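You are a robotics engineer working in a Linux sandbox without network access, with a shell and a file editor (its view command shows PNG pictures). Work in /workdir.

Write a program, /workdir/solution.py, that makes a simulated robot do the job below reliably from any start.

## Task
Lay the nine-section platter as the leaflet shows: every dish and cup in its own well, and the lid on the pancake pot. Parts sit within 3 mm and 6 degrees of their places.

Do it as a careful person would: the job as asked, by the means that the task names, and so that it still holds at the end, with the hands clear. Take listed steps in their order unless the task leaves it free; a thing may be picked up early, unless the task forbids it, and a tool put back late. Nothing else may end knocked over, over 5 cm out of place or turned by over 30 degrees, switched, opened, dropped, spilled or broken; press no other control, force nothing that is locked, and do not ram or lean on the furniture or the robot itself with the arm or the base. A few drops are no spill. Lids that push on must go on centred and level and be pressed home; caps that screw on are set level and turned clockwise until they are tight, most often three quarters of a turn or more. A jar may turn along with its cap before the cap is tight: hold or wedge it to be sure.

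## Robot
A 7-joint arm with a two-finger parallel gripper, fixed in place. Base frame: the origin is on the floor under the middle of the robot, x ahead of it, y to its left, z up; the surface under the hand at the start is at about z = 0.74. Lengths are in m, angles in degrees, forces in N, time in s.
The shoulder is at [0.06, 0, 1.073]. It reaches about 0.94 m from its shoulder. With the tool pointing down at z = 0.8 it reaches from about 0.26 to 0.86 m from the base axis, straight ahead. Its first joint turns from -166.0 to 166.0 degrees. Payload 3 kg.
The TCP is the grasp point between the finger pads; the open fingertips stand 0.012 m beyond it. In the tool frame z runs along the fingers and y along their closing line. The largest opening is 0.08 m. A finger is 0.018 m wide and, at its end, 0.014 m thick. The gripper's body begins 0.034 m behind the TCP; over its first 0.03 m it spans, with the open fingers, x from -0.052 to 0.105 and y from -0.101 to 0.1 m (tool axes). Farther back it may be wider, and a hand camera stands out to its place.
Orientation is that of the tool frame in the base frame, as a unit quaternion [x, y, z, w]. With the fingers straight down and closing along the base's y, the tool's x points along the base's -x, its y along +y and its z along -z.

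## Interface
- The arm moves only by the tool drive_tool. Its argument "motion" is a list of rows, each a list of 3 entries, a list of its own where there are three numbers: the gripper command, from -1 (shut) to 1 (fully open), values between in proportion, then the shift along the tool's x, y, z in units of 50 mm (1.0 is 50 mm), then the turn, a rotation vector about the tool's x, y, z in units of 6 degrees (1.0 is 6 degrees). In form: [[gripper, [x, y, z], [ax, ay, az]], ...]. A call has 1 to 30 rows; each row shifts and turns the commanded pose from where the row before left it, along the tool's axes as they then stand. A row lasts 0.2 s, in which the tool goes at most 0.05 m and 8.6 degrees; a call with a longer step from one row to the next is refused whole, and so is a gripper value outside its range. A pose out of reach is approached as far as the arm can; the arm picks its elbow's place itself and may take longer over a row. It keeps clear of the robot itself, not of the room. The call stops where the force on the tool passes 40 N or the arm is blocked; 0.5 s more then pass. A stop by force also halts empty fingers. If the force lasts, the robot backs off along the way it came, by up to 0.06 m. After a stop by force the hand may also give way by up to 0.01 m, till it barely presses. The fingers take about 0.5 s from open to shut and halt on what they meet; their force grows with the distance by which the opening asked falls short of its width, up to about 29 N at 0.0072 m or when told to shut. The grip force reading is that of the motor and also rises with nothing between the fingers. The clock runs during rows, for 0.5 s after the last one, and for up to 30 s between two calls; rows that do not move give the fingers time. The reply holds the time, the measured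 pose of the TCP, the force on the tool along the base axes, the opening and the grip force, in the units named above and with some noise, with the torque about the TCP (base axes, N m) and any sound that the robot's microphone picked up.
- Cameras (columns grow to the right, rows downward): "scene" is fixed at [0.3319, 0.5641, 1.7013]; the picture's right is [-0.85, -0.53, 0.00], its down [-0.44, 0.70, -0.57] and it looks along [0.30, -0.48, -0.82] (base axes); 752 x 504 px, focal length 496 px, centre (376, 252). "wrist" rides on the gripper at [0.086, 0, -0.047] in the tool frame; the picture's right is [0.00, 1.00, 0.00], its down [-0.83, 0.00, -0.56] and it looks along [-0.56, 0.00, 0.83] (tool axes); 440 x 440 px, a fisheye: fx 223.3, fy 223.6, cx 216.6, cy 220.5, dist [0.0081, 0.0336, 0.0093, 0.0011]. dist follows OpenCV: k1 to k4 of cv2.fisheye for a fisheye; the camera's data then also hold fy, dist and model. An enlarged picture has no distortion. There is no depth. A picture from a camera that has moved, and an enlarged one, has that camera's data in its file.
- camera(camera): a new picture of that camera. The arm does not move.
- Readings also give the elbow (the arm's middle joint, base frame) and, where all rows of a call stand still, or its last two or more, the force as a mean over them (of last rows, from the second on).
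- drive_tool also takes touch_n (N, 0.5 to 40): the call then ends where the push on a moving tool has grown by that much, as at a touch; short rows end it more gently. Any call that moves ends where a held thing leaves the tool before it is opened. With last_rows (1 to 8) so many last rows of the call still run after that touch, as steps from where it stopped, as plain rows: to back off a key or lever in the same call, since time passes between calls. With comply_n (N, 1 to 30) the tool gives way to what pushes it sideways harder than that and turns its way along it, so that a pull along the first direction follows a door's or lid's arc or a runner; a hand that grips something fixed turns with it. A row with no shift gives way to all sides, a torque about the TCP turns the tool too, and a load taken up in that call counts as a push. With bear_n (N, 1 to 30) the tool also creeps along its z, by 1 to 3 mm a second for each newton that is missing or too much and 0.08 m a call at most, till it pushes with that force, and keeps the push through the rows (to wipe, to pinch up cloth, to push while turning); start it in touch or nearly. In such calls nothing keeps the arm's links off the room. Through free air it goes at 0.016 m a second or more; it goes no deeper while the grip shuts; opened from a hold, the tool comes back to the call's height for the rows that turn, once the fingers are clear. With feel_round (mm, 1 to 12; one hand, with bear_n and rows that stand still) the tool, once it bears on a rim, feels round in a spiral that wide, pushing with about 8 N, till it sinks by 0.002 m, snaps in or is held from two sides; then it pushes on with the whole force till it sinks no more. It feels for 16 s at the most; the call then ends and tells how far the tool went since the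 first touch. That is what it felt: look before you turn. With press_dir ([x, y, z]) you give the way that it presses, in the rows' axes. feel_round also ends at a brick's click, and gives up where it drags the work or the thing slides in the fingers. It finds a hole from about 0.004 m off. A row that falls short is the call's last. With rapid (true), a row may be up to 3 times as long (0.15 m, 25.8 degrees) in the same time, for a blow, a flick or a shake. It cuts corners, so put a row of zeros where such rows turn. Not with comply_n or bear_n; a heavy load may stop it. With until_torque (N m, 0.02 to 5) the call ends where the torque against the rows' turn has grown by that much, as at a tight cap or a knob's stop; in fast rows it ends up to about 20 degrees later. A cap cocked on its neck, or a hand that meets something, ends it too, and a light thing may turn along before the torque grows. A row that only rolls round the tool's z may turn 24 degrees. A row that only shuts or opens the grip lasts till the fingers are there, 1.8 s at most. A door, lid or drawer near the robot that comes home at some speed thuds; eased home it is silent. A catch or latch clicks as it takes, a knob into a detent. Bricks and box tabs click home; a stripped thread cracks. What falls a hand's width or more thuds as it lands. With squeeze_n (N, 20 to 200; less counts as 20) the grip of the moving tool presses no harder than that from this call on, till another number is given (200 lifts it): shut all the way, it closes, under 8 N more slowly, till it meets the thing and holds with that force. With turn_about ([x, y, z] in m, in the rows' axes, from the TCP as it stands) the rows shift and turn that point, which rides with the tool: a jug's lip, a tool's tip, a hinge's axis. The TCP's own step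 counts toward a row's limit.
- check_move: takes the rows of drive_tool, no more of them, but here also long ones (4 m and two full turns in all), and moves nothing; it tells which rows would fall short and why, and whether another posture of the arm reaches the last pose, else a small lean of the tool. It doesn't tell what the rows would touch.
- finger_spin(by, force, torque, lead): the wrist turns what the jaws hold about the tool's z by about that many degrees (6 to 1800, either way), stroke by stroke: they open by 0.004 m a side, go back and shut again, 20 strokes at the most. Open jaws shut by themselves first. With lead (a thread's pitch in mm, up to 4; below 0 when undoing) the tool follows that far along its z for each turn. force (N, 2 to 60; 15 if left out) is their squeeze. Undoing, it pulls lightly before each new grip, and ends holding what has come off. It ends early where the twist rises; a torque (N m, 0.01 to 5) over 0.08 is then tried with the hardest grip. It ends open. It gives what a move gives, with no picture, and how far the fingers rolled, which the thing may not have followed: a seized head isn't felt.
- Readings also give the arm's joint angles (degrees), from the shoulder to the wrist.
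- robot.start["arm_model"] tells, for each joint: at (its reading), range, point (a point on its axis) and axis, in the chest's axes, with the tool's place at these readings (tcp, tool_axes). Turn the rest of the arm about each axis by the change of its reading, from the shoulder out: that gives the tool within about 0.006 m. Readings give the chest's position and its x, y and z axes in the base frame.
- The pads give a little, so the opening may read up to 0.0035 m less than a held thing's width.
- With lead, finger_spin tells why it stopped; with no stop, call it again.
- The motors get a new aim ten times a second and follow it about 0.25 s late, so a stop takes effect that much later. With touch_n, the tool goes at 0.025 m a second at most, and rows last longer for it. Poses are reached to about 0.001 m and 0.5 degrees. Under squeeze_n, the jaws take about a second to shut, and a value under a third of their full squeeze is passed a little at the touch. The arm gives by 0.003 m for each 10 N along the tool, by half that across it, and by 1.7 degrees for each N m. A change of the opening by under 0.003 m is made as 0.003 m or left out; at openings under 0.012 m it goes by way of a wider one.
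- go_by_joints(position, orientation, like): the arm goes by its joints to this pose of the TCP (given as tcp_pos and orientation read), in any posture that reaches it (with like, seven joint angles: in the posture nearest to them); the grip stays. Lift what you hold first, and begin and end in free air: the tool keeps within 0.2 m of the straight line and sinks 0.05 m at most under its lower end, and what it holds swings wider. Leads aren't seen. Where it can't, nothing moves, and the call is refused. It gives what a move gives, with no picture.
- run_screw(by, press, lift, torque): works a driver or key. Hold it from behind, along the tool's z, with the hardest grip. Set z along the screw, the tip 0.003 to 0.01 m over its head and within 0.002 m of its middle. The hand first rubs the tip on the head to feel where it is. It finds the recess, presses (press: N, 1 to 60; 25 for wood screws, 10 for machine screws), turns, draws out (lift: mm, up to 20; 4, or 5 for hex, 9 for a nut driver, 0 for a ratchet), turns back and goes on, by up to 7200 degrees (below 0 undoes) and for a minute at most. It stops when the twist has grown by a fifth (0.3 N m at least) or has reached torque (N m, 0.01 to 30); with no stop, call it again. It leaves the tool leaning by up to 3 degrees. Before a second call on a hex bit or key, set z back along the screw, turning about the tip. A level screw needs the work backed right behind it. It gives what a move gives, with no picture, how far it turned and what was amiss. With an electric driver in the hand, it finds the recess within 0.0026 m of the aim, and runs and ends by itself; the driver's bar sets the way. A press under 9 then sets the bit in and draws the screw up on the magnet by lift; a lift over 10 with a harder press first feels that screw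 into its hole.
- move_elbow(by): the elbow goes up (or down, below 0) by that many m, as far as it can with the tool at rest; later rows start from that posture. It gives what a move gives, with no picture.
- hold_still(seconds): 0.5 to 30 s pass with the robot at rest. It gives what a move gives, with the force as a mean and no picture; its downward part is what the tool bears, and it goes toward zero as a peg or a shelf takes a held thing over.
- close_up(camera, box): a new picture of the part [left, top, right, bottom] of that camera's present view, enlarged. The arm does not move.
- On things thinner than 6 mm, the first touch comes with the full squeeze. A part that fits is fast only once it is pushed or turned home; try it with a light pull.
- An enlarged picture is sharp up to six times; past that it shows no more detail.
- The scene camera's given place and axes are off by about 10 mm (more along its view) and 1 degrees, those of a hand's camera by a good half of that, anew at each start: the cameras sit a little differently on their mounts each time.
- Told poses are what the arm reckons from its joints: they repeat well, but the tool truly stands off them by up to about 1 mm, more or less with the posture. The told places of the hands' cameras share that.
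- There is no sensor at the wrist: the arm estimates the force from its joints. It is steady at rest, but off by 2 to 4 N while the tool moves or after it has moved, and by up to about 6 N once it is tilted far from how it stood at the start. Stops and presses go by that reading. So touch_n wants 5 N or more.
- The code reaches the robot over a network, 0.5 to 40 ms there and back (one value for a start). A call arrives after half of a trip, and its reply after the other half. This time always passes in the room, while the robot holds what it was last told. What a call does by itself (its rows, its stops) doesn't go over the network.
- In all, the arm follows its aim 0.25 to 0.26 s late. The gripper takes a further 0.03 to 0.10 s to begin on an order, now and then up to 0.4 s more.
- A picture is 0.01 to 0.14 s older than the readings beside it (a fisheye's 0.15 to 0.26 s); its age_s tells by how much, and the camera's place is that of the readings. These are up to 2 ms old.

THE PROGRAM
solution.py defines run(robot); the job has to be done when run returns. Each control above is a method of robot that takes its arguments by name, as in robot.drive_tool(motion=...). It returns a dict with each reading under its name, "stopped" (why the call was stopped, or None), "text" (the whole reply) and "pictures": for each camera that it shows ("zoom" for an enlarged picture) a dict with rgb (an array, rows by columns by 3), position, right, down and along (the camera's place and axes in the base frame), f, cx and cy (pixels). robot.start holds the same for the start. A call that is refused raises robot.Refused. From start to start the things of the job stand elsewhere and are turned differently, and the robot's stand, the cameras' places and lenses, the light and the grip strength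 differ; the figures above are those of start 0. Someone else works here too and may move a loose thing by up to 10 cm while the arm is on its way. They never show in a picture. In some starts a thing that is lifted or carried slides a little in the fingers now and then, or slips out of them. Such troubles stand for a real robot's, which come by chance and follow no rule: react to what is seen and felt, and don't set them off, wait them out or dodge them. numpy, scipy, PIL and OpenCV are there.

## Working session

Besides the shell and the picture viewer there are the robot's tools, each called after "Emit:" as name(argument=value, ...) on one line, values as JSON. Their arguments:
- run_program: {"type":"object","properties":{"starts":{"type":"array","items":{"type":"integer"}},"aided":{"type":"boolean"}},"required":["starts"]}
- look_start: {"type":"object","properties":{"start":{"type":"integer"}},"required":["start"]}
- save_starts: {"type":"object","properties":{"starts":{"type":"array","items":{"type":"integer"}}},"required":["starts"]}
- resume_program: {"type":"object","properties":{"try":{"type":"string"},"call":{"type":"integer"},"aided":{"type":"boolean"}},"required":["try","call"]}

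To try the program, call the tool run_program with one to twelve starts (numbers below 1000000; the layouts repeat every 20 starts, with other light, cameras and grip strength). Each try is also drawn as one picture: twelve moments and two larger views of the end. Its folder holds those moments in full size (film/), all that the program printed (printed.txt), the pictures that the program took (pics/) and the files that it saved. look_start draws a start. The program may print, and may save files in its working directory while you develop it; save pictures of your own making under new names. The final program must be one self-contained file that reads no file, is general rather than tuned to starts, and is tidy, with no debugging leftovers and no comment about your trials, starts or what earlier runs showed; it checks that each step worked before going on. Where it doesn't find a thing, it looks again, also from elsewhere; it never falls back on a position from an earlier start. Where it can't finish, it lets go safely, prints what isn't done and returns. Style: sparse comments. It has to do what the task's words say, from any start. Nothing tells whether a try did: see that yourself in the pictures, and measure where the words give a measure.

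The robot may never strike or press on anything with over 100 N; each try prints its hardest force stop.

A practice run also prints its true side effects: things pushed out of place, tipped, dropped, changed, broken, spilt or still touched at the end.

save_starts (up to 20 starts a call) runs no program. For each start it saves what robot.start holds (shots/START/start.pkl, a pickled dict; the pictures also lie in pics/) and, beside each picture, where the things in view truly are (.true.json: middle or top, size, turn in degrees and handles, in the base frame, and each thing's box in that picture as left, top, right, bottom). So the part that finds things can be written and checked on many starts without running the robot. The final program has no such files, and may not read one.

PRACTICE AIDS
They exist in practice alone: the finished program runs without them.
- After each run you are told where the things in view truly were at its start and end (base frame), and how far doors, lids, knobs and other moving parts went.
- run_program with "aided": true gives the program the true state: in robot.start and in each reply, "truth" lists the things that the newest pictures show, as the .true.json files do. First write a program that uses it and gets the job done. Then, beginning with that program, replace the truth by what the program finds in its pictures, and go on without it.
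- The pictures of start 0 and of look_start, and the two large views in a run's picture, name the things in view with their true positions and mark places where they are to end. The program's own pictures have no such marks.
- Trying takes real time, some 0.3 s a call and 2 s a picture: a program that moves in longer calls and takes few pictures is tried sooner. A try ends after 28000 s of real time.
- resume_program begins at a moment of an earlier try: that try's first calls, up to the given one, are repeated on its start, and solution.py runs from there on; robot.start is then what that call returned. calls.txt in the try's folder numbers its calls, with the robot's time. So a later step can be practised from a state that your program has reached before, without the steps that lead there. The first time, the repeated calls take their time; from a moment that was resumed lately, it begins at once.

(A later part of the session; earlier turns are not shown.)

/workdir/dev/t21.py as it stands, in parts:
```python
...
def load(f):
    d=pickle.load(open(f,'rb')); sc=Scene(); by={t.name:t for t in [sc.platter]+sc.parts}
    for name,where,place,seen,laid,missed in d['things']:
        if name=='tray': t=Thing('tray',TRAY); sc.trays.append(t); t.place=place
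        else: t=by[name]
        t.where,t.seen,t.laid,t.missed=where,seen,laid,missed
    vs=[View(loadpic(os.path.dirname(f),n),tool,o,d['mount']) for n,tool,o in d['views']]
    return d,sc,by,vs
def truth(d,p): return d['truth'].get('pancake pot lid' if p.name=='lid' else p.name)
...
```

```bash
cd /workdir; cat src/e_job.py; cat dev/hook.py dev/t21.py dev/t22.py dev/lib.py dev/ed.py dev/f.sh
```

```text
HOVER = 0.075
CRUISE = 0.85
CARRY = 0.797
MOUTH = 0.016
PITCH_RANGE = (-25, 50)
ATTEMPTS = 8
NUDGES = [(0, 0), (0, 0), (-0.0012, 0), (0, 0.0012), (0, -0.0012), (0.0012, 0)]

# A part in a plain grip can be laid at once; from any other it is first set down and taken anew.
Grip = namedtuple("Grip", "cost tool held width opening plain")


def righting(held):
    """The hand's pose, pitched about its closing line, that brings its load most nearly upright."""
    x, y, z = held[:3, 2]
    return pose(turn=(0, 180 + np.clip(np.degrees(np.arctan2(x, -z)), *PITCH_RANGE) * (abs(y) < 0.7), 0))


def holds_by_walls(shape):
    if shape.period:
        stances = [(0, side, (0, slide), shape.width, abs(slide) < 0.01)
                   for side in (90, -90) for slide in np.arange(-2, 3) * 0.006]
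        stances += [(0, side, (slide, 0), 0.0637 + 0.83 * slide, False)
                    for side in (0, 180) for slide in (0, -0.009, -0.018)]
    else:
        stances = [(turn, 90, (0, 0), shape.width, True) for turn in range(0, 360, 15)]
    for (turn, side, middle, width, plain), pitch in itertools.product(stances, range(-170, 181, 10)):
        level = shape.height - shape.depth / 2 if abs(pitch) < 120 else shape.depth / 2
        tool = flat(*middle, level, side) @ pose(turn=(0, 180 + pitch, 0))
        for spare in (0, 0.005) if shape.period or abs(wrap(pitch, 180)) < 45 else (0,):
            yield turn, backed(tool, FINGERTIP - shape.depth / 2 + spare), width, plain and pitch == 0, \
                600 * spare + 300 * np.linalg.norm(middle)


def holds_by_ends(shape):
    for side, roll in itertools.product(range(0, 360, 15), (90, -90)):
        tool = flat(0, 0, shape.height / 2, side) @ pose(turn=(roll, 0, 0))
        reach = 1 / (shape.body.normals[:-2] @ -tool[:3, 2] / shape.body.offsets[:-2]).max()
        yield 0, backed(tool, reach - 0.004), shape.height, False, 0.0


@functools.lru_cache
def grips(shape):
    """The ways to hold a part, cheapest first, with the tool's pose in the part's frame."""
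    ways = []
    for turn, tool, width, plain, cost in itertools.chain(holds_by_walls(shape), holds_by_ends(shape)):
        held = inverse(tool)
        if apply(held, shape.body.corners)[:, 2].min() > PALM + 0.003:
            cost += 6 * (not plain) + 0.25 * tilt_of(righting(held) @ held)
            ways += [Grip(cost + 300 * (0.009 - margin), flat(0, 0, 0, turn) @ tool, held, width,
                          min(0.08, width + 2 * margin), plain) for margin in (0.009, 0.005, 0.003)]
    return sorted(ways, key=lambda grip: grip.cost)


def fingertips(grip):
    return apply(grip.tool, [(0, side * grip.opening / 2, FINGERTIP) for side in (-1, 1)])


class Trouble(Exception):
    """A step did not work."""


class Lost(Trouble):
    """A thing is nowhere to be seen."""


class Job:
    def __init__(self, robot):
        self.arm = Arm(robot)
        self.scene = Scene()
        self.held = None

    def do(self):
        self.survey()
        for _ in range(3):
            for part in self.scene.parts:
                if not part.laid and (part.base.laid or part.base is self.scene.platter):
                    self.persist(self.lay, part)
            self.persist(self.inspect, self.scene.platter)
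            if all(part.laid for part in self.scene.parts):
                break
        for tray in self.scene.trays:
            self.persist(self.return_tray, tray)

    def persist(self, step, thing):
        for _ in range(ATTEMPTS):
            try:
                return step(thing)
            except Trouble as trouble:
                print(f"{thing.name}: {trouble}")
                self.let_go()
                if isinstance(trouble, Lost):
                    return

    def undone(self):
        return [f"the {part.name} is not in its place" for part in self.scene.parts if not part.laid] + \
            ["a tray is not put back" for tray in self.scene.trays if apart(tray.where, tray.place) > 0.03]

    # Moving

    def clear_height(self, goal):
        """The tool's height at which the hand and its load clear everything on the way to the goal."""
        load, points = self.scene.load, hand_points(0.08)
        if load:
            points = np.vstack([points, apply(self.held, load.shape.body.corners)])
        hang = max(-(points @ tool[2, :3]).min() for tool in (self.arm.aim, goal))
        height = hang + max([CARRY] + [part.top + 0.012 for part in self.scene.standing()])
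        return height if load else max(CRUISE, height + 0.01)

    def go(self, goal):
        arm = self.arm
        for _ in range(2):
            arrived = arm.travel(goal, self.clear_height(goal), 0.12 if self.scene.load else 0.22)
            self.check_grip()
            if arrived:
                return
            if arm.stopped:
                break
            arm.move(shifted(arm.aim, 0.06 * UP))
            arm.unwind()
        raise Trouble("the arm was stopped on its way")

    def carry_over(self, goal):
        self.go(at_height(goal, self.clear_height(goal)))

    def check_grip(self):
        scene = self.scene
        if scene.load and not self.arm.holding:
            part, scene.load = scene.load, None
            part.where = levelled(self.arm.tool @ self.held, TRAY_FLOOR)
            raise Trouble("it slipped out of the fingers")

    # Looking

    def look_from(self, x, y, z, yaw):
        tool = within_reach(down(yaw, (x, y, z)))
        self.go(down(yaw + 180, tool[:3, 3]) if strain(tool) else tool)
        return self.arm.look()

    def survey(self):
        scene = self.scene
        self.find_platter()
        x, y = scene.platter.where[:2, 3]
        views = [self.look_from(x, y, z, yaw) for z, yaw in ((0.95, 0), (0.90, -80), (0.95, 90), (0.90, 170))]
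        where = fit(views, PLATTER.edges, levelled(scene.platter.where, TABLE), (0.01, 0.01, 2e-4, 0.05, 0.05, 3),
                    (12, 10, 8, 6, 4, 3, 2, 2), mount_freedom=[0.006] * 3 + [0.7] * 3)
        if agreement(views, PLATTER.edges, where) < 0.75:
            raise Trouble("the platter could not be measured")
        scene.platter.where = where
        for side in (1, -1):
            centre = 0.62, y + side * 0.33
            view = self.look_from(centre[0] - 0.02, centre[1], 0.97, side * 90)
            tray = Thing("tray", TRAY)
            scene.detect(view, [tray], centre, 0.15, TABLE)
            if tray.seen:
                tray.where = tray.place = flat(*tray.where[:3, 3], wrap(yaw_of(tray.where), 180))
                scene.trays.append(tray)
            scene.detect(view, scene.parts, centre, 0.24)
        self.orient_plan()

    def orient_plan(self):
        """The platter is the same all four ways round: takes the one that faces the robot and suits the wrist."""
        platter = self.scene.platter
        dishes = [part for part in self.scene.standing() if part.shape is DISH]

        def cost(where):
            return abs(yaw_of(where)) + 10 * sum(
                min(strain(dish.where @ down(side)) + strain(where @ dish.place @ down(side)) for side in (90, -90))
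                for dish in dishes)

        platter.where = min((platter.where @ flat(0, 0, 0, turn) for turn in (0, 90, 180, 270)), key=cost)

    def find_platter(self):
        scene, platter = self.scene, self.scene.platter
        spots = [(0.55, 0.03), (0.55, -0.2), (0.55, 0.25), (0.42, 0.0)]
        for x, y in spots if platter.where is None else [platter.where[:2, 3]] + spots:
            view = self.look_from(x, y, 1.0, 0)
            for guess in candidates(view, PLATTER, PLATTER.rim, TABLE, (x + 0.03, y), 0.3, 2):
                if platter.where is None:
                    guess = fit([view], PLATTER.edges, guess, (0.01, 0.01, 0.005, 1, 1, 3), (8, 6, 4, 3, 2))
                    if agreement([view], PLATTER.edges, guess) > 0.7:
                        platter.where, platter.seen = guess, True
                        return
                else:
                    yaw = yaw_of(platter.where)
                    if scene.follow_platter(view, flat(*guess[:3, 3], yaw + wrap(yaw_of(guess) - yaw, 90))):
                        return
        raise Trouble("the platter was not found")

    def search(self, thing):
        """Looks for a thing round its last place, and then all over the table."""
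        middle = self.scene.platter.where[1, 3]
        places = [((x, middle + y), 0.97, 0.24, 3) for y in (0.0, -0.3, 0.3) for x in (0.64, 0.44)]
        if thing.where is not None:
            places.insert(0, (thing.where[:2, 3], 0.88, 0.16, 6))
        self.arm.set_opening(0.08)
        if not any(self.look_round(thing, *place) for place in places):
            raise Lost("it was not found")

    def look_round(self, thing, centre, z, radius, count):
        """Looks at a place from all sides, unless the thing is soon seen standing level."""
        scene, views = self.scene, []
        ahead = facing(self.arm.tool) + twist(self.arm.tool)
        yaws = ahead + 45 + (np.arange(count) - (count - 1) / 2) * 285 / max(count - 1, 3)
        for yaw in yaws if twist(self.arm.tool) > -45 else yaws[::-1]:
            tool = down(yaw, np.r_[centre, z] - 0.04 * heading(yaw))
            beyond = scene.overhang(apply(tool, hand_points(0.08)))
            views.append(self.look_from(*tool[:3, 3] - beyond.max(0) - beyond.min(0), yaw))
            scene.follow_platter(views[-1])
            for floor in (TRAY_FLOOR, 0.77):
                scene.detect(views[-1], [thing], centre, radius, floor)
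            if scene.stands_level(views[-1], thing):
                return True
        if thing.shape is not TRAY:
            scene.detect_askew(views, thing, centre, radius)
        if not thing.seen:
            scene.detect_overturned(views, thing, centre, radius)
        if thing.seen:
            scene.observe(views, scene.neighbours(thing))
        return thing.seen

    def inspect(self, platter):
        scene = self.scene
        view = self.look_from(*platter.where[:2, 3], 0.92, 0)
        if not scene.follow_platter(view):
            self.find_platter()
            view = self.look_from(*platter.where[:2, 3], 0.92, 0)
        laid = [part for part in scene.parts if part.laid]
        scene.observe([view], laid)
        for part in laid:
            part.laid = part.in_place()

    # Choosing how to hold

    def awkwardness(self, tool, opening, part):
        scene = self.scene
        points = np.vstack([apply(backed(tool, by), hand_points(opening)) for by in (0, 0.012, 0.03, 0.06)])
        room = min(scene.room(points, part).min(), points[:, 2].min() - TRAY_FLOOR + 0.001)
        overhang = np.abs(scene.overhang(points)).max()
        return 3000 * max(0.0, 0.0025 - room) + 200 * max(0.0, 0.008 - room) + 0.3 * strain(tool) \
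            + 1000 * max(0.0, overreach(tool), overreach(backed(tool, HOVER)), overhang - 0.08) \
            + 40 * overhang + 0.003 * abs(twist(tool) - twist(self.arm.tool))

    def is_hemmed_in(self, part, grasp):
        return self.scene.room(apply(grasp.tool, hand_points(grasp.opening)), part).min() < 0

    def choose_grasp(self, part):
        best = Grip(np.inf, *[None] * 5)
        for grip in grips(part.shape):
            if grip.cost > best.cost:
                break
            grasp = grip._replace(tool=part.where @ grip.tool)
            if slant(grasp.tool) > 45:
                continue
            cost = grip.cost + 0.1 * slant(grasp.tool) + self.awkwardness(grasp.tool, grip.opening, part)
            if grip.plain and part.shape.period:
                cost += 0.3 * strain(part.target @ grip.tool)
            for tip in part.missed:
                cost += 5 * np.exp(-((fingertips(grasp) - tip) ** 2).sum(1) / 0.01 ** 2).sum()
            if cost < best.cost:
                best = grasp._replace(cost=cost)
        if best.tool is None:
            raise Trouble("there is no way to take hold of it")
        return best

    def choose_release(self, part):
        """The part's turn about its place, and the opening that frees it; best with the camera over the platter."""
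        def cost(option):
            turn, opening = option
            tool = part.target @ turn @ inverse(self.held)
            return self.awkwardness(tool, opening, part) - 100 * opening \
                + 20 * apart(tool @ pose((CAMERA_OFFSET, 0, 0)), self.scene.platter.where)

        turns = [flat(0, 0, 0, turn) for turn in range(0, 360, part.shape.period or 15)]
        return min(itertools.product(turns, part.shape.width + np.array([0.01, 0.007, 0.0045])), key=cost)

    # Handling the parts

    def lay(self, part):
        grasp = self.approach(part)
        if not part.in_place():
            self.pick(part, grasp)
            if not grasp.plain:
                raise Trouble("it is held askew and must be set down first")
            self.measure_hold(self.arm.look())
            self.put(part)
            view = self.arm.look()
            self.scene.follow_platter(view)
            self.scene.observe([view], [part])
            if not part.in_place():
                raise Trouble("it does not sit in its place")
        part.laid = True

    def approach(self, part, may_clear=True):
        """Brings the open hand over the part, till a look from there confirms the grasp."""
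        scene = self.scene
        for _ in range(6):
            if not part.seen:
                self.search(part)
            if out_of_reach(part.where, 0.005) and scene.tray_under(part.where):
                self.pull_tray(scene.tray_under(part.where))
                continue
            grasp = self.choose_grasp(part)
            if self.is_hemmed_in(part, grasp) and may_clear and self.make_way(part):
                continue
            self.arm.set_opening(grasp.opening)
            self.go(backed(grasp.tool, HOVER))
            view = self.arm.look()
            if apart(part.where, scene.platter.where) < 0.2:
                scene.follow_platter(view)
            scene.observe([view], [part] + scene.neighbours(part))
            if part.seen:
                grasp = self.choose_grasp(part)
                if self.arm.distance(backed(grasp.tool, HOVER)) < 0.025:
                    return grasp
        raise Trouble("no steady view of it")

    def make_way(self, part):
        """Sets aside the nearest loose neighbour that can be taken; False where there is none."""
        for other in sorted(self.scene.neighbours(part), key=lambda other: gap(other.solid, part.solid)):
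            if gap(other.solid, part.solid) < 0.03 and not self.is_hemmed_in(other, self.choose_grasp(other)):
                self.pick(other, self.approach(other, may_clear=False))
                self.set_down()
                part.seen = False
                return True
        return False

    def pick(self, part, grasp):
        arm = self.arm
        arm.set_opening(grasp.opening)
        part.missed.extend(fingertips(grasp))
        part.seen = tilt_of(part.where) < 45
        if not (arm.move(backed(grasp.tool, HOVER - 0.02)) and arm.feel(grasp.tool)):
< truncated lines 336-485 >
...d arm.feel(tray.where @ hold)):
            raise Trouble("the fingers met something at the tray's rim")
        arm.jaws(0)
        if not 0.001 < arm.opening < 0.007:
            raise Trouble("the fingers did not close on the tray's rim")
        before, moved = arm.tool, [tray] + self.scene.riders(tray)
        arm.move(goal @ hold, speed=0.05)
        change = levelled(arm.tool @ inverse(before), 0.0)
        for thing in moved:
            thing.where = change @ thing.where
        arm.jaws(opening)
        arm.move(backed(arm.aim, HOVER))
        self.view_tray(tray)


def run(robot):
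    job = Job(robot)
    try:
        job.do()
    except (Trouble, robot.Refused) as trouble:
        print(f"Stopped: {trouble}")
    job.let_go()
    job.arm.travel(job.arm.rest, CRUISE + 0.05, 0.22)
    undone = job.undone()
    print("Not done: " + "; ".join(undone) if undone else "The platter is laid.")


# ---- development wrapper ----
import traceback as _tb, pickle as _pk, random as _rnd, time as _tm
_LOG = open('log.txt', 'w', buffering=1)
_CAP = 700
_DROP = None
_ONLY = None
_state = dict(n=0, t=0.0, truth={}, armed=False, dropped=set())
def _show(m): return 'None' if m is None else '[%.1f %.1f %.1f] y%.1f t%.1f' % (*(m[:3, 3] * 1000), yaw_of(m), tilt_of(m))
def _log(*a): print('%3d %6.1f' % (_state['n'], _state['t']), *a, file=_LOG)
def _truth(thing):
    nm = {'lid': 'pancake pot lid', 'platter': 'lacquer platter'}.get(thing.name, thing.name)
    if nm == 'tray': nm = 'cream topping tray' if thing.where is None or thing.where[1, 3] > 0.05 else 'grey topping tray'
    t = _state['truth'].get(nm)
    return '' if not t else 'TRUE %s y%s t%s' % (np.round(np.array(t['centre']) * 1000), t['yaw'] + (90 if thing.shape is DISH else 0), t['tilt'])
def _mid(thing): return 'mid %s' % np.round(apply(thing.where, thing.shape.height / 2 * UP) * 1000, 1)
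class _Rec:
    def __init__(self, robot):
        self.r, self.start, self.Refused, self.calls = robot, robot.start, robot.Refused, []
    def __getattr__(self, name):
        def call(**kw):
            if name == 'drive_tool' and _state['armed'] and len(kw['motion']) > 8:
                rows = kw['motion']; k = _rnd.randrange(2, len(rows) - 4); g = rows[0][0]; z = [0, 0, 0]
                kw = dict(kw, motion=rows[:k] + [[min(1, g + 0.3), *rows[k][1:]], [min(1, g + 0.3), z, z], [min(1, g + 0.3), z, z], [g, z, z], [g, z, z]])
                _state['armed'] = False; _log('TESTDROP row', k, 'of', len(rows))
            rep = getattr(self.r, name)(**kw)
            _state['n'] += 1; _state['t'] = rep.get('t', _state['t'])
            if rep.get('truth'): _state['truth'] = {t['name']: t for t in rep['truth']}
            if _state['n'] > _CAP: raise RuntimeError('call cap')
            if name == 'drive_tool' and (rep['stopped'] or 'ound' in rep['text']):
                _log('   stop:', 'touch' if 'as much as was asked' in str(rep['stopped']) else rep['stopped'], '| F', rep['wrist_force'], 'w', rep['width'], '|', ' '.join(l for l in rep['text'].split('\n') if 'ound' in l)[:200])
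            if 'joint angles' in rep: _state['q'] = np.round(rep['joint angles']).astype(int).tolist()
            if name == 'drive_tool' and 'short' in rep['text']: _log('   SHORT', [l for l in rep['text'].split('\n') if 'short' in l][0][:300])
            return rep
        return call
def _wrap(cls, name, after=None, before=None):
    f = getattr(cls, name)
    def g(self, *a, **k):
        if before: before(self, *a, **k)
        r = f(self, *a, **k)
        if after: after(self, r, *a, **k)
        return r
    setattr(cls, name, g)
def _lk(a, v): v.n, v.opening = _state['n'], a.opening
_wrap(Arm, 'look', _lk)
def _dump(tag, s, views=(), **more):
    _pk.dump(dict(views=[(v.n, v.tool, v.opening) for v in views], mount=_state.get('mount'), truth=_state['truth'],
                  things=[(t.name, t.where, t.place, t.seen, t.laid, t.missed) for t in [s.platter, *s.parts, *s.trays]], **more), open('%s_%03d.pkl' % (tag, _state['n']), 'wb'))
def _meas(s, r, views, thing, guess):
    if _state.get('quiet'): return
    if r is not None or thing.seen:
        w = r if r is not None else guess
        c = colour(views[-1], thing.shape, w) if thing.tint is not None else None
        _log('  measure', thing.name, _show(r), 'was', _show(guess), 'a%.2f' % agreement(views, thing.shape.edges, w), '' if c is None else 'c%.2f' % unlikeness(c, thing.tint), _truth(thing))
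_wrap(Scene, 'measure', _meas)
def _da0(s, views, part, centre, radius):
    _dump('askew', s, views, part=part.name, centre=centre, radius=radius); _state['quiet'] = _tm.process_time()
def _da1(s, r, views, part, centre, radius):
    _log('ASKEW', part.name, part.seen, _show(part.where), _mid(part) if part.seen else '', 'a%.2f' % agreement(views, part.shape.edges, part.where, s.blockers(part)) if part.seen else '', _truth(part), 'cpu %.0f' % (_tm.process_time() - _state.pop('quiet')))
_wrap(Scene, 'detect_askew', _da1, _da0)
def _fp(s, r, view, guess=None, blockers=()):
    n, k = view.support(PLATTER.edges, s.platter.where, [*blockers, *s.blockers()])
    _log('  platter', r, _show(s.platter.where), 'n%d a%.2f' % (n, k / max(n, 1)), _truth(s.platter))
_wrap(Scene, 'follow_platter', _fp)
def _mh(j, r, view):
    h = j.held; loc = pose(turn=(0, 180, 0)) @ h; p = j.scene.load
    _log('  hold', np.round(h[:3, 3] * 1000, 1), 'lean', np.round(np.degrees(h[:2, 2]), 1), 'yaw %.1f' % wrap(yaw_of(loc), 90), 'a%.2f' % agreement([view], p.shape.held_edges, view.tool @ h, j.scene.blockers()), 'w', j.arm.opening, _show(view.tool @ h), _truth(p))
_wrap(Job, 'measure_hold', _mh)
def _mv(a, r, *goals, **k):
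    e = a.tool[:3, 3] - goals[-1][:3, 3]
    _log(' move', r, np.round(goals[-1][:3, 3] * 1000, 1), 'psi %.0f tw %.0f sl %.0f' % (facing(goals[-1]), twist(goals[-1]), slant(goals[-1])), 'err', np.round(e * 1000, 1), {q: v for q, v in k.items() if q == 'touch_n'} or '', 'q%s' % ','.join(map(str, _state.get('q', []))), 'w', a.opening)
_wrap(Arm, 'move', _mv)
for _n in ('lay', 'search', 'pull_tray', 'return_tray'):
    _wrap(Job, _n, before=lambda j, t, *a, _n=_n: _log(_n.upper(), t.name))
def _pick(j, p, g):
    _log('PICK', p.name, 'plain' if g.plain else 'ODD', 'cost %.1f w %.1f open %.1f pitch %.0f slant %.0f room %.1f' % (g.cost, g.width * 1000, g.opening * 1000, np.degrees(np.arctan2(g.held[0, 2], -g.held[2, 2])), slant(g.tool), 1000 * j.scene.room(apply(g.tool, hand_points(g.opening)), p).min()), _mid(p), 't%.0f' % tilt_of(p.where), _truth(p))
    if not g.plain or g.cost > 8: _dump('pick', j.scene, part=p.name, tool=j.arm.tool)
_wrap(Job, 'pick', before=_pick)
def _put(j, p):
    _log('PUT', p.name)
    if _DROP and _state['dropped'].__len__() < 99 and sum(k[0] == p.name for k in _state['dropped']) < _DROP(p):
        _state['dropped'].add((p.name, _state['n'])); _state['armed'] = True
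_wrap(Job, 'put', before=_put)
for _n in ('inspect', 'let_go', 'find_platter', 'set_down', 'make_way'):
    _wrap(Job, _n, before=lambda j, *a, _n=_n: _log(_n.upper()))
_wrap(Arm, 'unwind', lambda a, r: _log('UNWIND', _show(a.tool)))
_wrap(Scene, 'detect_overturned', lambda s, r, v, p, *a: _log('OVERTURNED', p.name, p.seen, _mid(p) if p.seen else '', _truth(p)))
def _sv(j, r):
    _state['mount'] = j.arm.mount; _rnd.seed(int(j.scene.platter.where[0, 3] * 1e7))
    _log('SURVEY mount', np.round(j.arm.mount[:3, 3] * 1000, 1), np.round(turn_of(j.arm.mount), 2), _show(j.scene.platter.where), [p.name for p in j.scene.parts if not p.seen], len(j.scene.trays))
_wrap(Job, 'survey', _sv)
_wrap(Job, 'release', before=lambda j, o: _log('RELEASE', j.scene.load.name, 'off', _show(inverse(j.scene.load.target) @ j.arm.tool @ j.held) if j.scene.load.base.where is not None else '', 'open', round(o, 4)))
_ti = Trouble.__init__
Trouble.__init__ = lambda self, *a: (_log('TROUBLE', *a), _ti(self, *a))[1]
_run = run
def run(robot):
    rec = _Rec(robot)
    if _DROP: globals()['print'] = lambda *a, _p=print, **k: _p(*a, **k) if k or not ('slipped' in a[0] or 'askew' in a[0]) else None
    try:
        _run(rec)
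    except Exception:
        _log(_tb.format_exc()); print(_tb.format_exc()[-600:])
    _log('END'); print('calls', _state['n'], 't', _state['t'])
# replay of the askew searches: t21.py glob...
from lib import *
import time
def load(f):
    d=pickle.load(open(f,'rb')); sc=Scene(); by={t.name:t for t in [sc.platter]+sc.parts}
    for name,where,place,seen,laid,missed in d['things']:
        if name=='tray': t=Thing('tray',TRAY); sc.trays.append(t); t.place=place
        else: t=by[name]
        t.where,t.seen,t.laid,t.missed=where,seen,laid,missed
    vs=[View(loadpic(os.path.dirname(f),n),tool,o,d['mount']) for n,tool,o in d['views']]
    return d,sc,by,vs
def truth(d,p): return d['truth'].get('pancake pot lid' if p.name=='lid' else p.name)
if __name__=='__main__':
  for f in sorted(sum([glob.glob('runs/'+a) for a in sys.argv[1:]],[])):
    d,sc,by,vs=load(f); p=by[d['part']]; p.seen=False; t=time.time(); T=truth(d,p)
    sc.detect_askew(vs,p,d['centre'],d['radius']); how='askew'
    if not p.seen: sc.detect_overturned(vs,p,d['centre'],d['radius']); how='over'
    out='%s %-15s r%.2f '%(f[5:-4],p.name,d['radius'])
    if T: out+='true t%-3d off %3.0f '%(T['tilt'],1000*np.linalg.norm(np.array(T['centre'][:2])-d['centre']))
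    if p.seen:
        bl=sc.blockers(p)
        out+='%s t%.0f err %s a%.2f %s'%(how,tilt_of(p.where),np.round((apply(p.where,p.shape.height/2*UP)-T['centre'])*1000,1) if T else '?',agreement(vs,p.shape.edges,p.where,bl),[round(float(agreement([v],p.shape.edges,p.where,bl)),1) for v in vs])
    print(out,'%.0fs'%(time.time()-t),flush=True)
from t21 import *
rows=[]
for a in sys.argv[1:]:
    d,sc,by,vs=load('runs/'+a+'.pkl'); p=by[d['part']]; T=truth(d,p); c=np.array(T['centre'])
    L=sc.leads(vs,p,d['centre'],d['radius'])
    print(a,len(L),[(i,vs.index(v)) for i,(v,q) in enumerate(L) if np.linalg.norm(q[:2]-c[:2])<0.035])
    row=[]
    for v in vs:
        u=v.project(c); M=np.float32([[2.2,0,130-2.2*u[0]],[0,2.2,130-2.2*u[1]]])
        im=cv2.warpAffine(v.rgb[:,:,::-1].astype(np.uint8),M,(260,260),flags=cv2.INTER_CUBIC); row.append(im)
    row+=[row[0]*0]*(6-len(row)); label(row[0],a[4:]); rows.append(np.hstack(row))
cv2.imwrite('dev/o.png',np.vstack(rows))
import pickle, glob, json, sys, os
for f in sorted(glob.glob('/workdir/src/[a-y]_*.py')): exec(compile(open(f).read(),f,'exec'))
np.set_printoptions(precision=2,suppress=True,linewidth=170)
from mont import mont
def toolpose(r):
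    m=np.eye(4); m[:3,:3]=Rotation.from_quat(r['orientation']).as_matrix(); m[:3,3]=r['tcp_pos']; return m
NOM=np.eye(4); NOM[:3,:3]=np.c_[[0,1,0],[-0.82687,0,-0.5624],[-0.5624,0,0.82687]]; NOM[:3,3]=(0.0857,0,-0.0475)
def loadview(f,mount,width=0.08):
    r=pickle.load(open(f,'rb')) if isinstance(f,str) else f
    p=list(r['pictures'].values())[-1]; v=View(p,np.eye(4),width,mount)
    v=View(p,v.told@inverse(NOM),width,mount); v.reply=r; return v
def show(m): return '[%.1f %.1f %.1f] yaw %.2f tilt %.2f'%(*(m[:3,3]*1000),yaw_of(m),tilt_of(m))
def overlay(v,items,scale=2,gamma=0.7):
    im=cv2.resize((255*(v.rgb[:,:,::-1]/255)**gamma).astype(np.uint8),None,fx=scale,fy=scale,interpolation=cv2.INTER_CUBIC)
    for it in items:
        lines,where=it[:2]; seen=v.visible_edges(lines,where,it[2] if len(it)>2 else ())
        if not len(seen): continue
        _,_,off,w=v.trace(seen,where,2.5)
        for q,o,ww in zip((v.project(apply(where,seen['at']))+0.5)*scale-0.5,off,w):
            cv2.circle(im,(int(q[0]*16),int(q[1]*16)),16,(0,255,0) if ww>0.3 and abs(o)<1 else (255,0,255),-1,cv2.LINE_AA,4)
    return im

import re
_maps={}
def picmap(run):
    if run not in _maps:
        calls=[int(l.split()[0]) for l in open(run+'/calls.txt') if 'camera' in l]
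        files=sorted(int(os.path.basename(f).split('_')[0]) for f in glob.glob(run+'/pics/*_wrist.png'))[1:]
        _maps[run]=dict(zip(calls,files))
    return _maps[run]
def loadpic(run,n):
    f='%s/pics/%03d_wrist'%(run,picmap(run)[n]); p=json.load(open(f+'.json')); p['rgb']=cv2.imread(f+'.png')[:,:,::-1].copy(); return p
_P=r'\[(\S+) (\S+) (\S+)\] y(\S+) t(\S+)'
def _ps(m): return flat(float(m[0])/1000,float(m[1])/1000,float(m[2])/1000,float(m[3]))
class Run:
    """log of a run: per picture call what was measured"""
    def __init__(s,run):
        s.run=run; s.ev={}; s.width={}; s.load={}; s.laid={}; w=0.08; cur=None; laid=set(); s.mount=np.eye(4)
        for l in open(run+'/log.txt'):
            t=l.split()
            if len(t)<3 or not t[0].isdigit(): continue
            n=int(t[0]); k=t[2]
            if k=='move': w=float(t[-1])
            if k=='PICK': cur=' '.join(t[3:]); laid=laid-{cur}
            if k=='RELEASE':
                o=re.search(_P,l).groups()
                if abs(float(o[0]))+abs(float(o[1]))<8: laid=laid|{cur}
                cur=None
            if k=='SURVEY':
                a=re.findall(r'\[([^\]]*)\]',l); s.mount=pose(np.array(a[0].split(),float)/1000,np.array(a[1].split(),float))
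            s.width[n]=w; s.load[n]=cur; s.laid[n]=laid
            if k=='measure':
                name=re.match(r'(.*?) (None|\[)',l.split('measure ')[1]).group(1); ps=re.findall(_P,l)
                s.ev.setdefault(n,[]).append(('measure',name,_ps(ps[0]),'None' not in l,l))
            if k=='platter': s.ev.setdefault(n,[]).append(('platter','platter',_ps(re.findall(_P,l)[0]),t[3]=='True',l))
            if k=='hold': s.ev.setdefault(n,[]).append(('hold',cur,_ps(re.findall(_P,l)[0]),True,l))
            if k=='TROUBLE' and 'seen in the fingers' in l: s.ev.setdefault(n,[]).append(('hold',cur,None,False,l))
    def has(s,n): return n in picmap(s.run)
    def view(s,n): return loadview({'pictures':{'wrist':loadpic(s.run,n)}},s.mount,s.width.get(n,0.08))
    def solids(s,n,P):
        sc=Scene(); sc.platter.where=P; out=[]
        for p in sc.parts:
            p.where=p.target
            if p.name in s.laid[n]: out.append(p.solid)
        return out
SH={p.name:p.shape for p in Scene().parts}; SH['tray']=TRAY
def nominal_held(sh): return inverse(down(90,(0,0,sh.height-sh.depth+FINGERTIP)))
def label(im,t): cv2.putText(im,t,(5,20),0,0.6,(0,0,0),3); cv2.putText(im,t,(5,20),0,0.6,(255,255,255),1); return im
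def sub(f,a,b):
    s=open(f).read(); assert s.count(a)==1,(f,a,s.count(a)); open(f,'w').write(s.replace(a,b))
def cut(f,a,b,new):
    s=open(f).read(); assert s.count(a)==1,(f,a,s.count(a)); i=s.index(a); j=s.index(b,i) if b else len(s); open(f,'w').write(s[:i]+new+s[j:])
G,V,A,S,J=['/workdir/src/'+x for x in ('a_geometry.py','b_vision.py','c_arm.py','d_scene.py','e_job.py')]
H='/workdir/dev/hook.py'
f () 
{ 
    awk -v a=$2 -v b=$3 '$1>=a && $1<=b' runs/$1/log.txt | sed 's/stopped in row//; s/the force on the tool changed by as much as was asked; the commanded pose now lies on the row.s line, as far along as the tool got/TOUCH/' | cut -c1-${4:-190}
}
```

```bash
cd /workdir; sed -n 328,492p src/e_job.py; nproc; free -g; ls runs
```

```text
        return False

    def pick(self, part, grasp):
        arm = self.arm
        arm.set_opening(grasp.opening)
        part.missed.extend(fingertips(grasp))
        part.seen = tilt_of(part.where) < 45
        if not (arm.move(backed(grasp.tool, HOVER - 0.02)) and arm.feel(grasp.tool)):
            raise Trouble("the fingers met something on their way down")
        if not arm.pinch(grasp.width):
            raise Trouble("the fingers did not close on it")
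        self.scene.load, self.held, part.seen = part, grasp.held, False
        if grasp.plain:
            part.missed.clear()
        self.carry_over(arm.aim)

    def measure_hold(self, view):
        """Finds how the load sits in the fingers, where it may have slid down, along or round."""
        lines, blockers = self.scene.load.shape.held_edges, self.scene.blockers()

        def trial(x, z, pitch):
            guess = pose((x, 0, z), (0, pitch, 0)) @ self.held
            where = fit([view], lines, view.tool @ guess, (0.003, 0.0005, 0.003, 0.4, 4 if pitch else 0.05, 0.5),
                        (3, 2, 2), blockers, inverse(guess))
            held = inverse(view.tool) @ where
            doubt = 0.06 * bool(pitch) + 5 * np.linalg.norm(held[:3, 3] - self.held[:3, 3])
            return agreement([view], lines, where, blockers) - doubt, held

        score, held = trial(0, 0, 0)
        if score < 0.87:
            slides = itertools.product(np.arange(-3, 4) * 0.0025, np.arange(-2, 5) * 0.0025, (0, -4, 4, -11, 11))
            score, held = max(itertools.starmap(trial, slides), key=lambda result: result[0])
        if score < 0.5:
            raise Trouble("it is not seen in the fingers")
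        self.held = held

    def sight(self):
        """Measures the load and the platter in one picture; False where the platter is not seen."""
        view = self.arm.look()
        self.measure_hold(view)
        return self.scene.follow_platter(view, blockers=[(self.scene.load.shape.body, view.tool @ self.held)])

    def put(self, part):
        arm = self.arm

        def over(height, nudge=(0, 0)):
            return part.target @ pose((*nudge, height)) @ turn @ inverse(self.held)

        for nudge in NUDGES:
            for _ in range(4):
                turn, opening = self.choose_release(part)
                self.carry_over(over(0))
                if not self.sight():
                    self.find_platter()
                elif apart(arm.tool, over(0)) < 0.015:
                    break
            else:
                raise Trouble("its place is not in view")
            self.carry_over(over(0))
            arm.feel(over(MOUTH))
            self.check_grip()
            self.sight()
            if apart(arm.tool, over(MOUTH)) < 0.006:
                arm.move(over(MOUTH, nudge))
                seated = arm.feel(over(0, nudge), 0.005, 2 * TOUCH if part.shape is LID else TOUCH)
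                self.check_grip()
                if seated:
                    return self.release(opening)
        raise Trouble("it does not go into its place")

    def release(self, opening):
        arm, scene, part = self.arm, self.scene, self.scene.load
        where = arm.tool @ self.held
        part.where, scene.load = part.shape.settled(where, scene.floor(part, where)), None
        part.seen = tilt_of(part.where) < 45
        part.missed.clear()
        arm.jaws(opening)
        arm.move(backed(arm.aim, HOVER))

    def set_down(self):
        """Stands the load on a free spot, as nearly upright as the hand can hold it."""
        arm, part = self.arm, self.scene.load
        spot, opening = self.scene.free_spot(arm.tool[:3, 3]), arm.opening + 0.012
        tools = [flat(*spot, yaw) @ righting(self.held) for yaw in range(0, 360, 15)]
        hang = spot[2] - apply(tools[0] @ self.held, part.shape.body.corners)[:, 2].min()
        tool = min((shifted(tool, hang * UP) for tool in tools), key=lambda tool: self.awkwardness(tool, opening, part))
        height = self.clear_height(tool)
        arm.travel(at_height(tool, height), height, 0.12)
        self.check_grip()
        arm.feel(at_height(arm.aim, TRAY_FLOOR + hang), 0.01)
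        self.release(opening)

    def let_go(self):
        """Sets any load down and lifts the hand clear."""
        arm = self.arm
        if self.scene.load:
            try:
                self.set_down()
            except Trouble as trouble:
                print(trouble)
        if arm.holding or arm.tool[2, 3] < CARRY:
            arm.jaws(arm.opening + 0.008 * arm.holding)
        if arm.tool[2, 3] < CRUISE - 0.01:
            arm.move(backed(arm.aim, 0.04), at_height(backed(arm.aim, 0.04), CRUISE + 0.03))

    # Handling the trays

    def pull_tray(self, tray):
        """Draws a tray nearer, clear of the platter, till all that is on it can be reached."""
        scene = self.scene
        untouched = apart(tray.where, tray.place) < 0.012
        self.view_tray(tray)
        if untouched:
            tray.place = tray.where
        riders = scene.riders(tray)
        others = [scene.platter] + [part for part in scene.standing() if part not in riders]

        def room(shift):
            return min(gap((TRAY.body, shifted(tray.where, shift)), other.solid) for other in others)

        options = []
        for angle in range(-20, 21, 5):
            way = -heading(yaw_of(tray.where) + angle)
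            for length in np.arange(0.02, 0.23, 0.01):
                if room(length * way) < min(0.012, room(0 * way) + 0.04 * length):
                    break
                if not any(out_of_reach(shifted(part.where, length * way), 0.02) for part in riders):
                    options.append((length + 0.003 * abs(angle), length * way))
                    break
        if not options:
            raise Trouble("it is out of reach, and its tray has no room to come nearer")
        self.slide_tray(tray, shifted(tray.where, min(options, key=lambda option: option[0])[1]))

    def return_tray(self, tray):
        if apart(tray.where, tray.place) > 0.012:
            self.view_tray(tray)
            self.slide_tray(tray, tray.place)
        if apart(tray.where, tray.place) > 0.012:
            raise Trouble("it is not back in its place")

    def view_tray(self, tray):
        scene = self.scene
        side = np.sign(tray.where[1, 3] - scene.platter.where[1, 3])
        yaw = yaw_of(tray.where)
        view = self.look_from(*tray.where[:2, 3] - (0.03, 0), 0.97, side * 90)
        scene.observe([view], [tray] + scene.riders(tray))
        if not tray.seen:
            self.search(tray)
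        tray.where = flat(*tray.where[:3, 3], yaw + wrap(yaw_of(tray.where) - yaw, 180))

    def slide_tray(self, tray, goal):
        """Pinches the tray's near rim and slides it over the table."""
        arm, opening = self.arm, 0.022
        holds = [down(side, (-0.1535, offset, 0.019)) for side in (90, -90) for offset in np.arange(-0.06, 0.061, 0.005)]
        hold = min(holds, key=lambda hold: 10 * abs(hold[1, 3]) + self.awkwardness(tray.where @ hold, opening, None))
        arm.set_opening(opening)
        self.go(backed(tray.where @ hold, HOVER + 0.015))
        if not (arm.move(backed(tray.where @ hold, 0.05)) and arm.feel(tray.where @ hold)):
            raise Trouble("the fingers met something at the tray's rim")
        arm.jaws(0)
        if not 0.001 < arm.opening < 0.007:
            raise Trouble("the fingers did not close on the tray's rim")
        before, moved = arm.tool, [tray] + self.scene.riders(tray)
        arm.move(goal @ hold, speed=0.05)
        change = levelled(arm.tool @ inverse(before), 0.0)
2
               total        used        free      shared  buff/cache   available
Mem:               3           0           3           0           0           3
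Swap:              0           0           0
002_start1
003_start1
004_start0
005_start0
006_start1
006_start3
006_start4
007_start0
007_start3
008_start0
008_start3
009_start0
009_start4
010_start1
010_start10
010_start2
010_start3
010_start5
010_start7
011_start5
012_start0
012_start3
013_start3
```

```bash
cd /workdir; python3 dev/t22.py 012_start0/askew_392 012_start0/askew_533 012_start0/askew_621 012_start3/askew_337 012_start3/askew_507
```

```text
012_start0/askew_392 60 [(6, 0), (35, 1), (37, 2), (45, 1), (46, 1), (47, 4), (48, 2), (50, 3), (52, 4), (55, 0)]
012_start0/askew_533 78 []
012_start0/askew_621 40 [(28, 4), (29, 1), (33, 2), (34, 3), (37, 4), (39, 3)]
012_start3/askew_337 108 [(9, 4), (27, 3), (35, 4), (51, 4), (92, 2), (104, 3)]
012_start3/askew_507 0 []
```

View /workdir/dev/o.png

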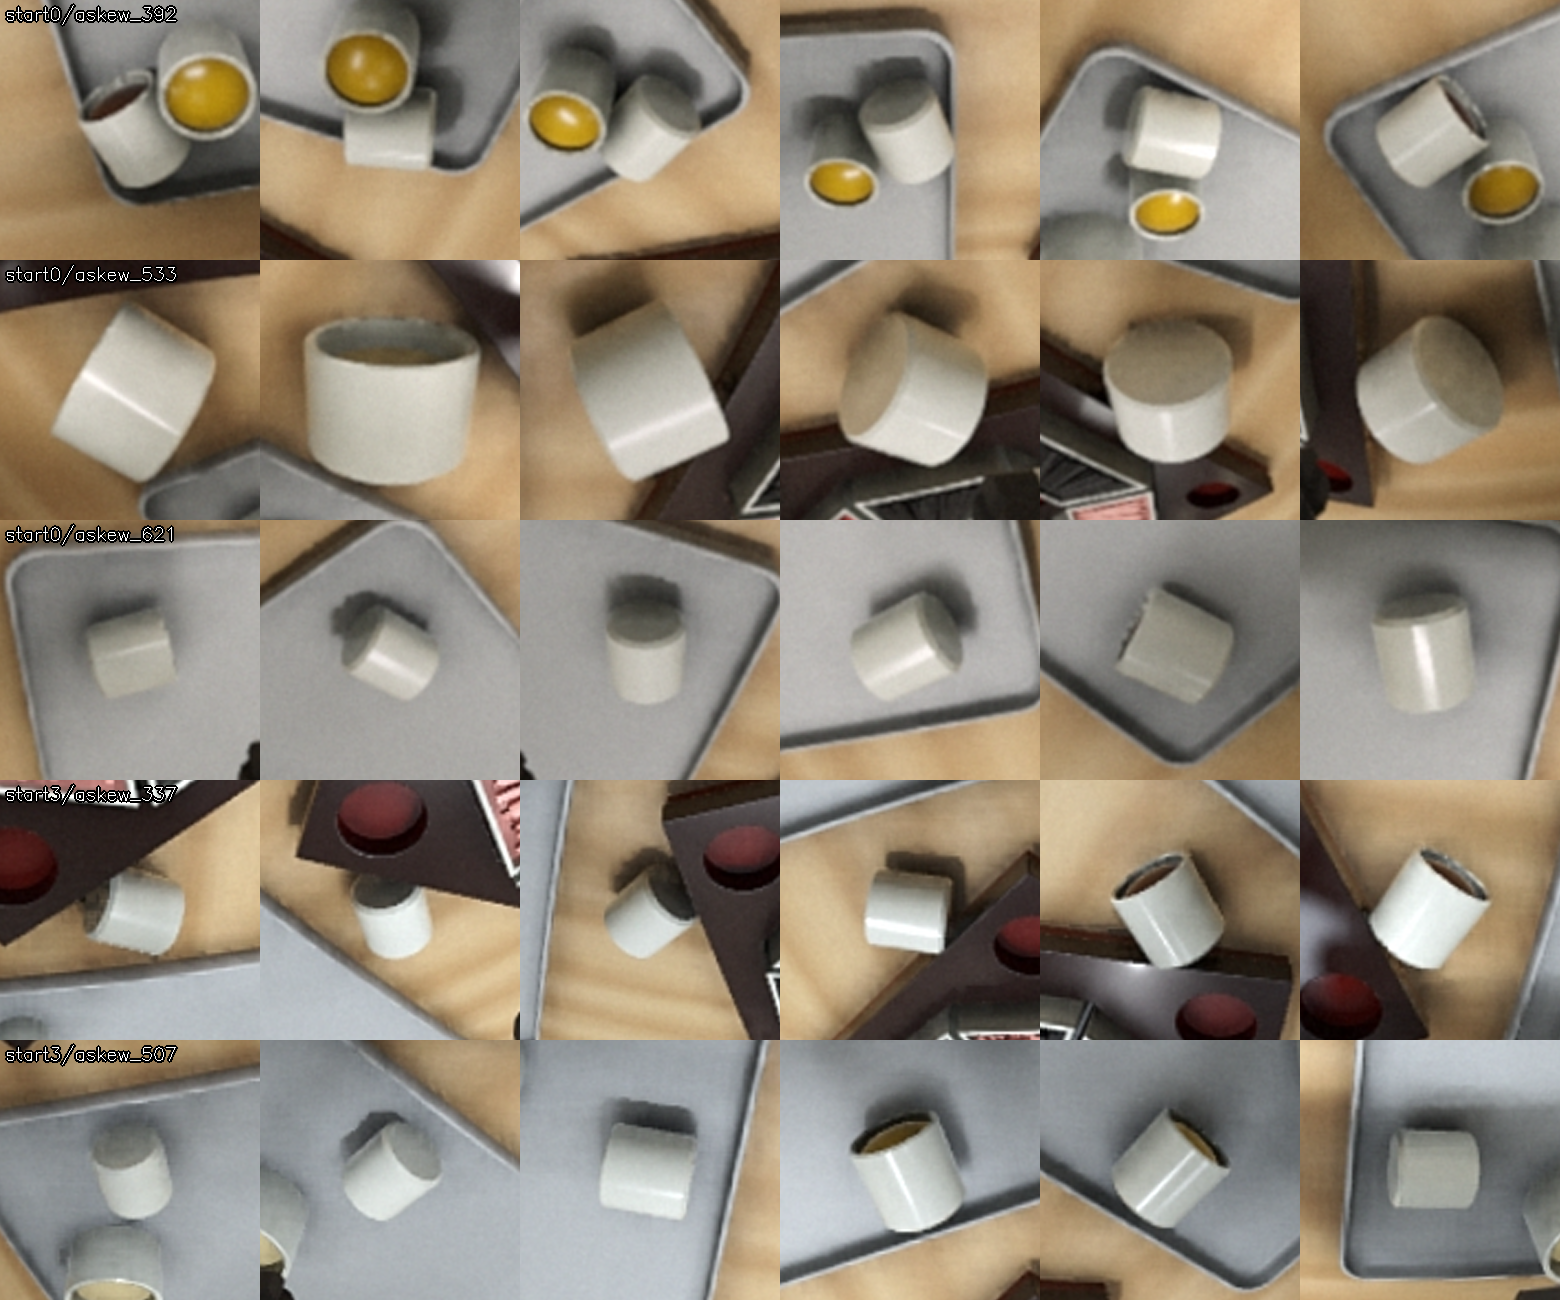

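```bash
cd /workdir; cp -r src src_v2; cat > dev/t23.py <<'EOF'
from t21 import *
for f in sorted(glob.glob('runs/01[23]*/askew*')):
    d,sc,by,vs=load(f); p=by[d['part']]; T=truth(d,p)
    print(f[5:-4],p.name,len(vs),d['radius'],None if not T else (np.round(np.array(T['centre'])*1000).tolist(),T['tilt'],int(1000*np.linalg.norm(np.array(T['centre'][:2])-d['centre']))))
print(T)
EOF
python3 dev/t23.py
```

```text
012_start0/askew_110 egg yolk dish 6 0.16 ([568.0, 210.0, 763.0], 20, 15)
012_start0/askew_148 beef dish 6 0.16 ([693.0, -260.0, 786.0], 30, 17)
012_start0/askew_225 cabbage dish 6 0.16 ([535.0, 33.0, 785.0], 32, 11)
012_start0/askew_263 pepper dish 6 0.16 ([600.0, -1.0, 779.0], 34, 33)
012_start0/askew_311 mushroom dish 6 0.16 ([559.0, -73.0, 776.0], 13, 6)
012_start0/askew_350 bean paste cup 6 0.16 ([517.0, -212.0, 764.0], 77, 26)
012_start0/askew_392 bean paste cup 6 0.16 ([521.0, -216.0, 761.0], 90, 20)
012_start0/askew_432 pesto cup 6 0.16 ([523.0, 230.0, 771.0], 0, 21)
012_start0/askew_533 pancake pot 6 0.16 ([525.0, -139.0, 769.0], 90, 55)
012_start0/askew_539 pancake pot 3 0.24 ([525.0, -139.0, 769.0], 90, 191)
012_start0/askew_590 lid 6 0.16 ([541.0, 192.0, 767.0], 41, 21)
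012_start0/askew_621 bean paste cup 6 0.16 ([526.0, -245.0, 761.0], 90, 37)
012_start0/askew_627 bean paste cup 3 0.24 ([526.0, -245.0, 761.0], 90, 282)
012_start0/askew_656 bean paste cup 6 0.16 ([526.0, -245.0, 761.0], 90, 230)
012_start0/askew_662 bean paste cup 3 0.24 ([526.0, -245.0, 761.0], 90, 282)
012_start0/askew_668 bean paste cup 3 0.24 ([526.0, -245.0, 761.0], 90, 272)
012_start0/askew_674 bean paste cup 3 0.24 ([526.0, -245.0, 761.0], 90, 121)
012_start0/askew_690 bean paste cup 6 0.16 ([526.0, -245.0, 761.0], 90, 195)
012_start0/askew_719 bean paste cup 6 0.16 ([526.0, -245.0, 761.0], 90, 227)
012_start0/askew_733 bean paste cup 6 0.16 ([526.0, -245.0, 761.0], 90, 243)
012_start0/askew_749 bean paste cup 6 0.16 ([526.0, -245.0, 761.0], 90, 197)
012_start0/askew_755 bean paste cup 3 0.24 ([526.0, -245.0, 761.0], 90, 283)
012_start0/askew_761 bean paste cup 3 0.24 ([526.0, -245.0, 761.0], 90, 273)
012_start0/askew_767 bean paste cup 3 0.24 ([526.0, -245.0, 761.0], 90, 121)
012_start0/askew_797 bean paste cup 6 0.16 ([526.0, -245.0, 761.0], 90, 231)
012_start3/askew_157 beef dish 6 0.16 ([699.0, -120.0, 789.0], 0, 19)
012_start3/askew_223 cabbage dish 6 0.16 ([680.0, -17.0, 760.0], 13, 27)
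012_start3/askew_289 mushroom dish 6 0.16 ([657.0, 18.0, 766.0], 30, 24)
012_start3/askew_337 bean paste cup 6 0.16 ([609.0, -3.0, 757.0], 90, 49)
012_start3/askew_343 bean paste cup 3 0.24 ([609.0, -3.0, 757.0], 90, 169)
012_start3/askew_359 bean paste cup 6 0.16 ([609.0, -3.0, 757.0], 90, 165)
012_start3/askew_408 pesto cup 6 0.16 ([382.0, 459.0, 761.0], 180, 63)
012_start3/askew_414 pesto cup 3 0.24 ([382.0, 459.0, 761.0], 180, 391)
012_start3/askew_430 pesto cup 6 0.16 ([382.0, 459.0, 761.0], 180, 312)
012_start3/askew_436 pesto cup 3 0.24 ([382.0, 459.0, 761.0], 180, 391)
012_start3/askew_442 pesto cup 3 0.24 ([382.0, 459.0, 761.0], 180, 300)
012_start3/askew_507 mustard cup 6 0.16 ([580.0, -87.0, 761.0], 90, 46)
012_start3/askew_513 mustard cup 3 0.24 ([580.0, -87.0, 761.0], 90, 258)
012_start3/askew_519 mustard cup 3 0.24 ([580.0, -87.0, 761.0], 90, 287)
012_start3/askew_525 mustard cup 3 0.24 ([580.0, -87.0, 761.0], 90, 77)
012_start3/askew_575 pancake pot 6 0.16 ([582.0, 87.0, 800.0], 0, 32)
{'name': 'pancake pot', 'centre': [0.582, 0.087, 0.8], 'size': [0.058, 0.058, 0.04], 'yaw': -9.0, 'tilt': 0, 'foot_top_z': [0.78, 0.82]}
```

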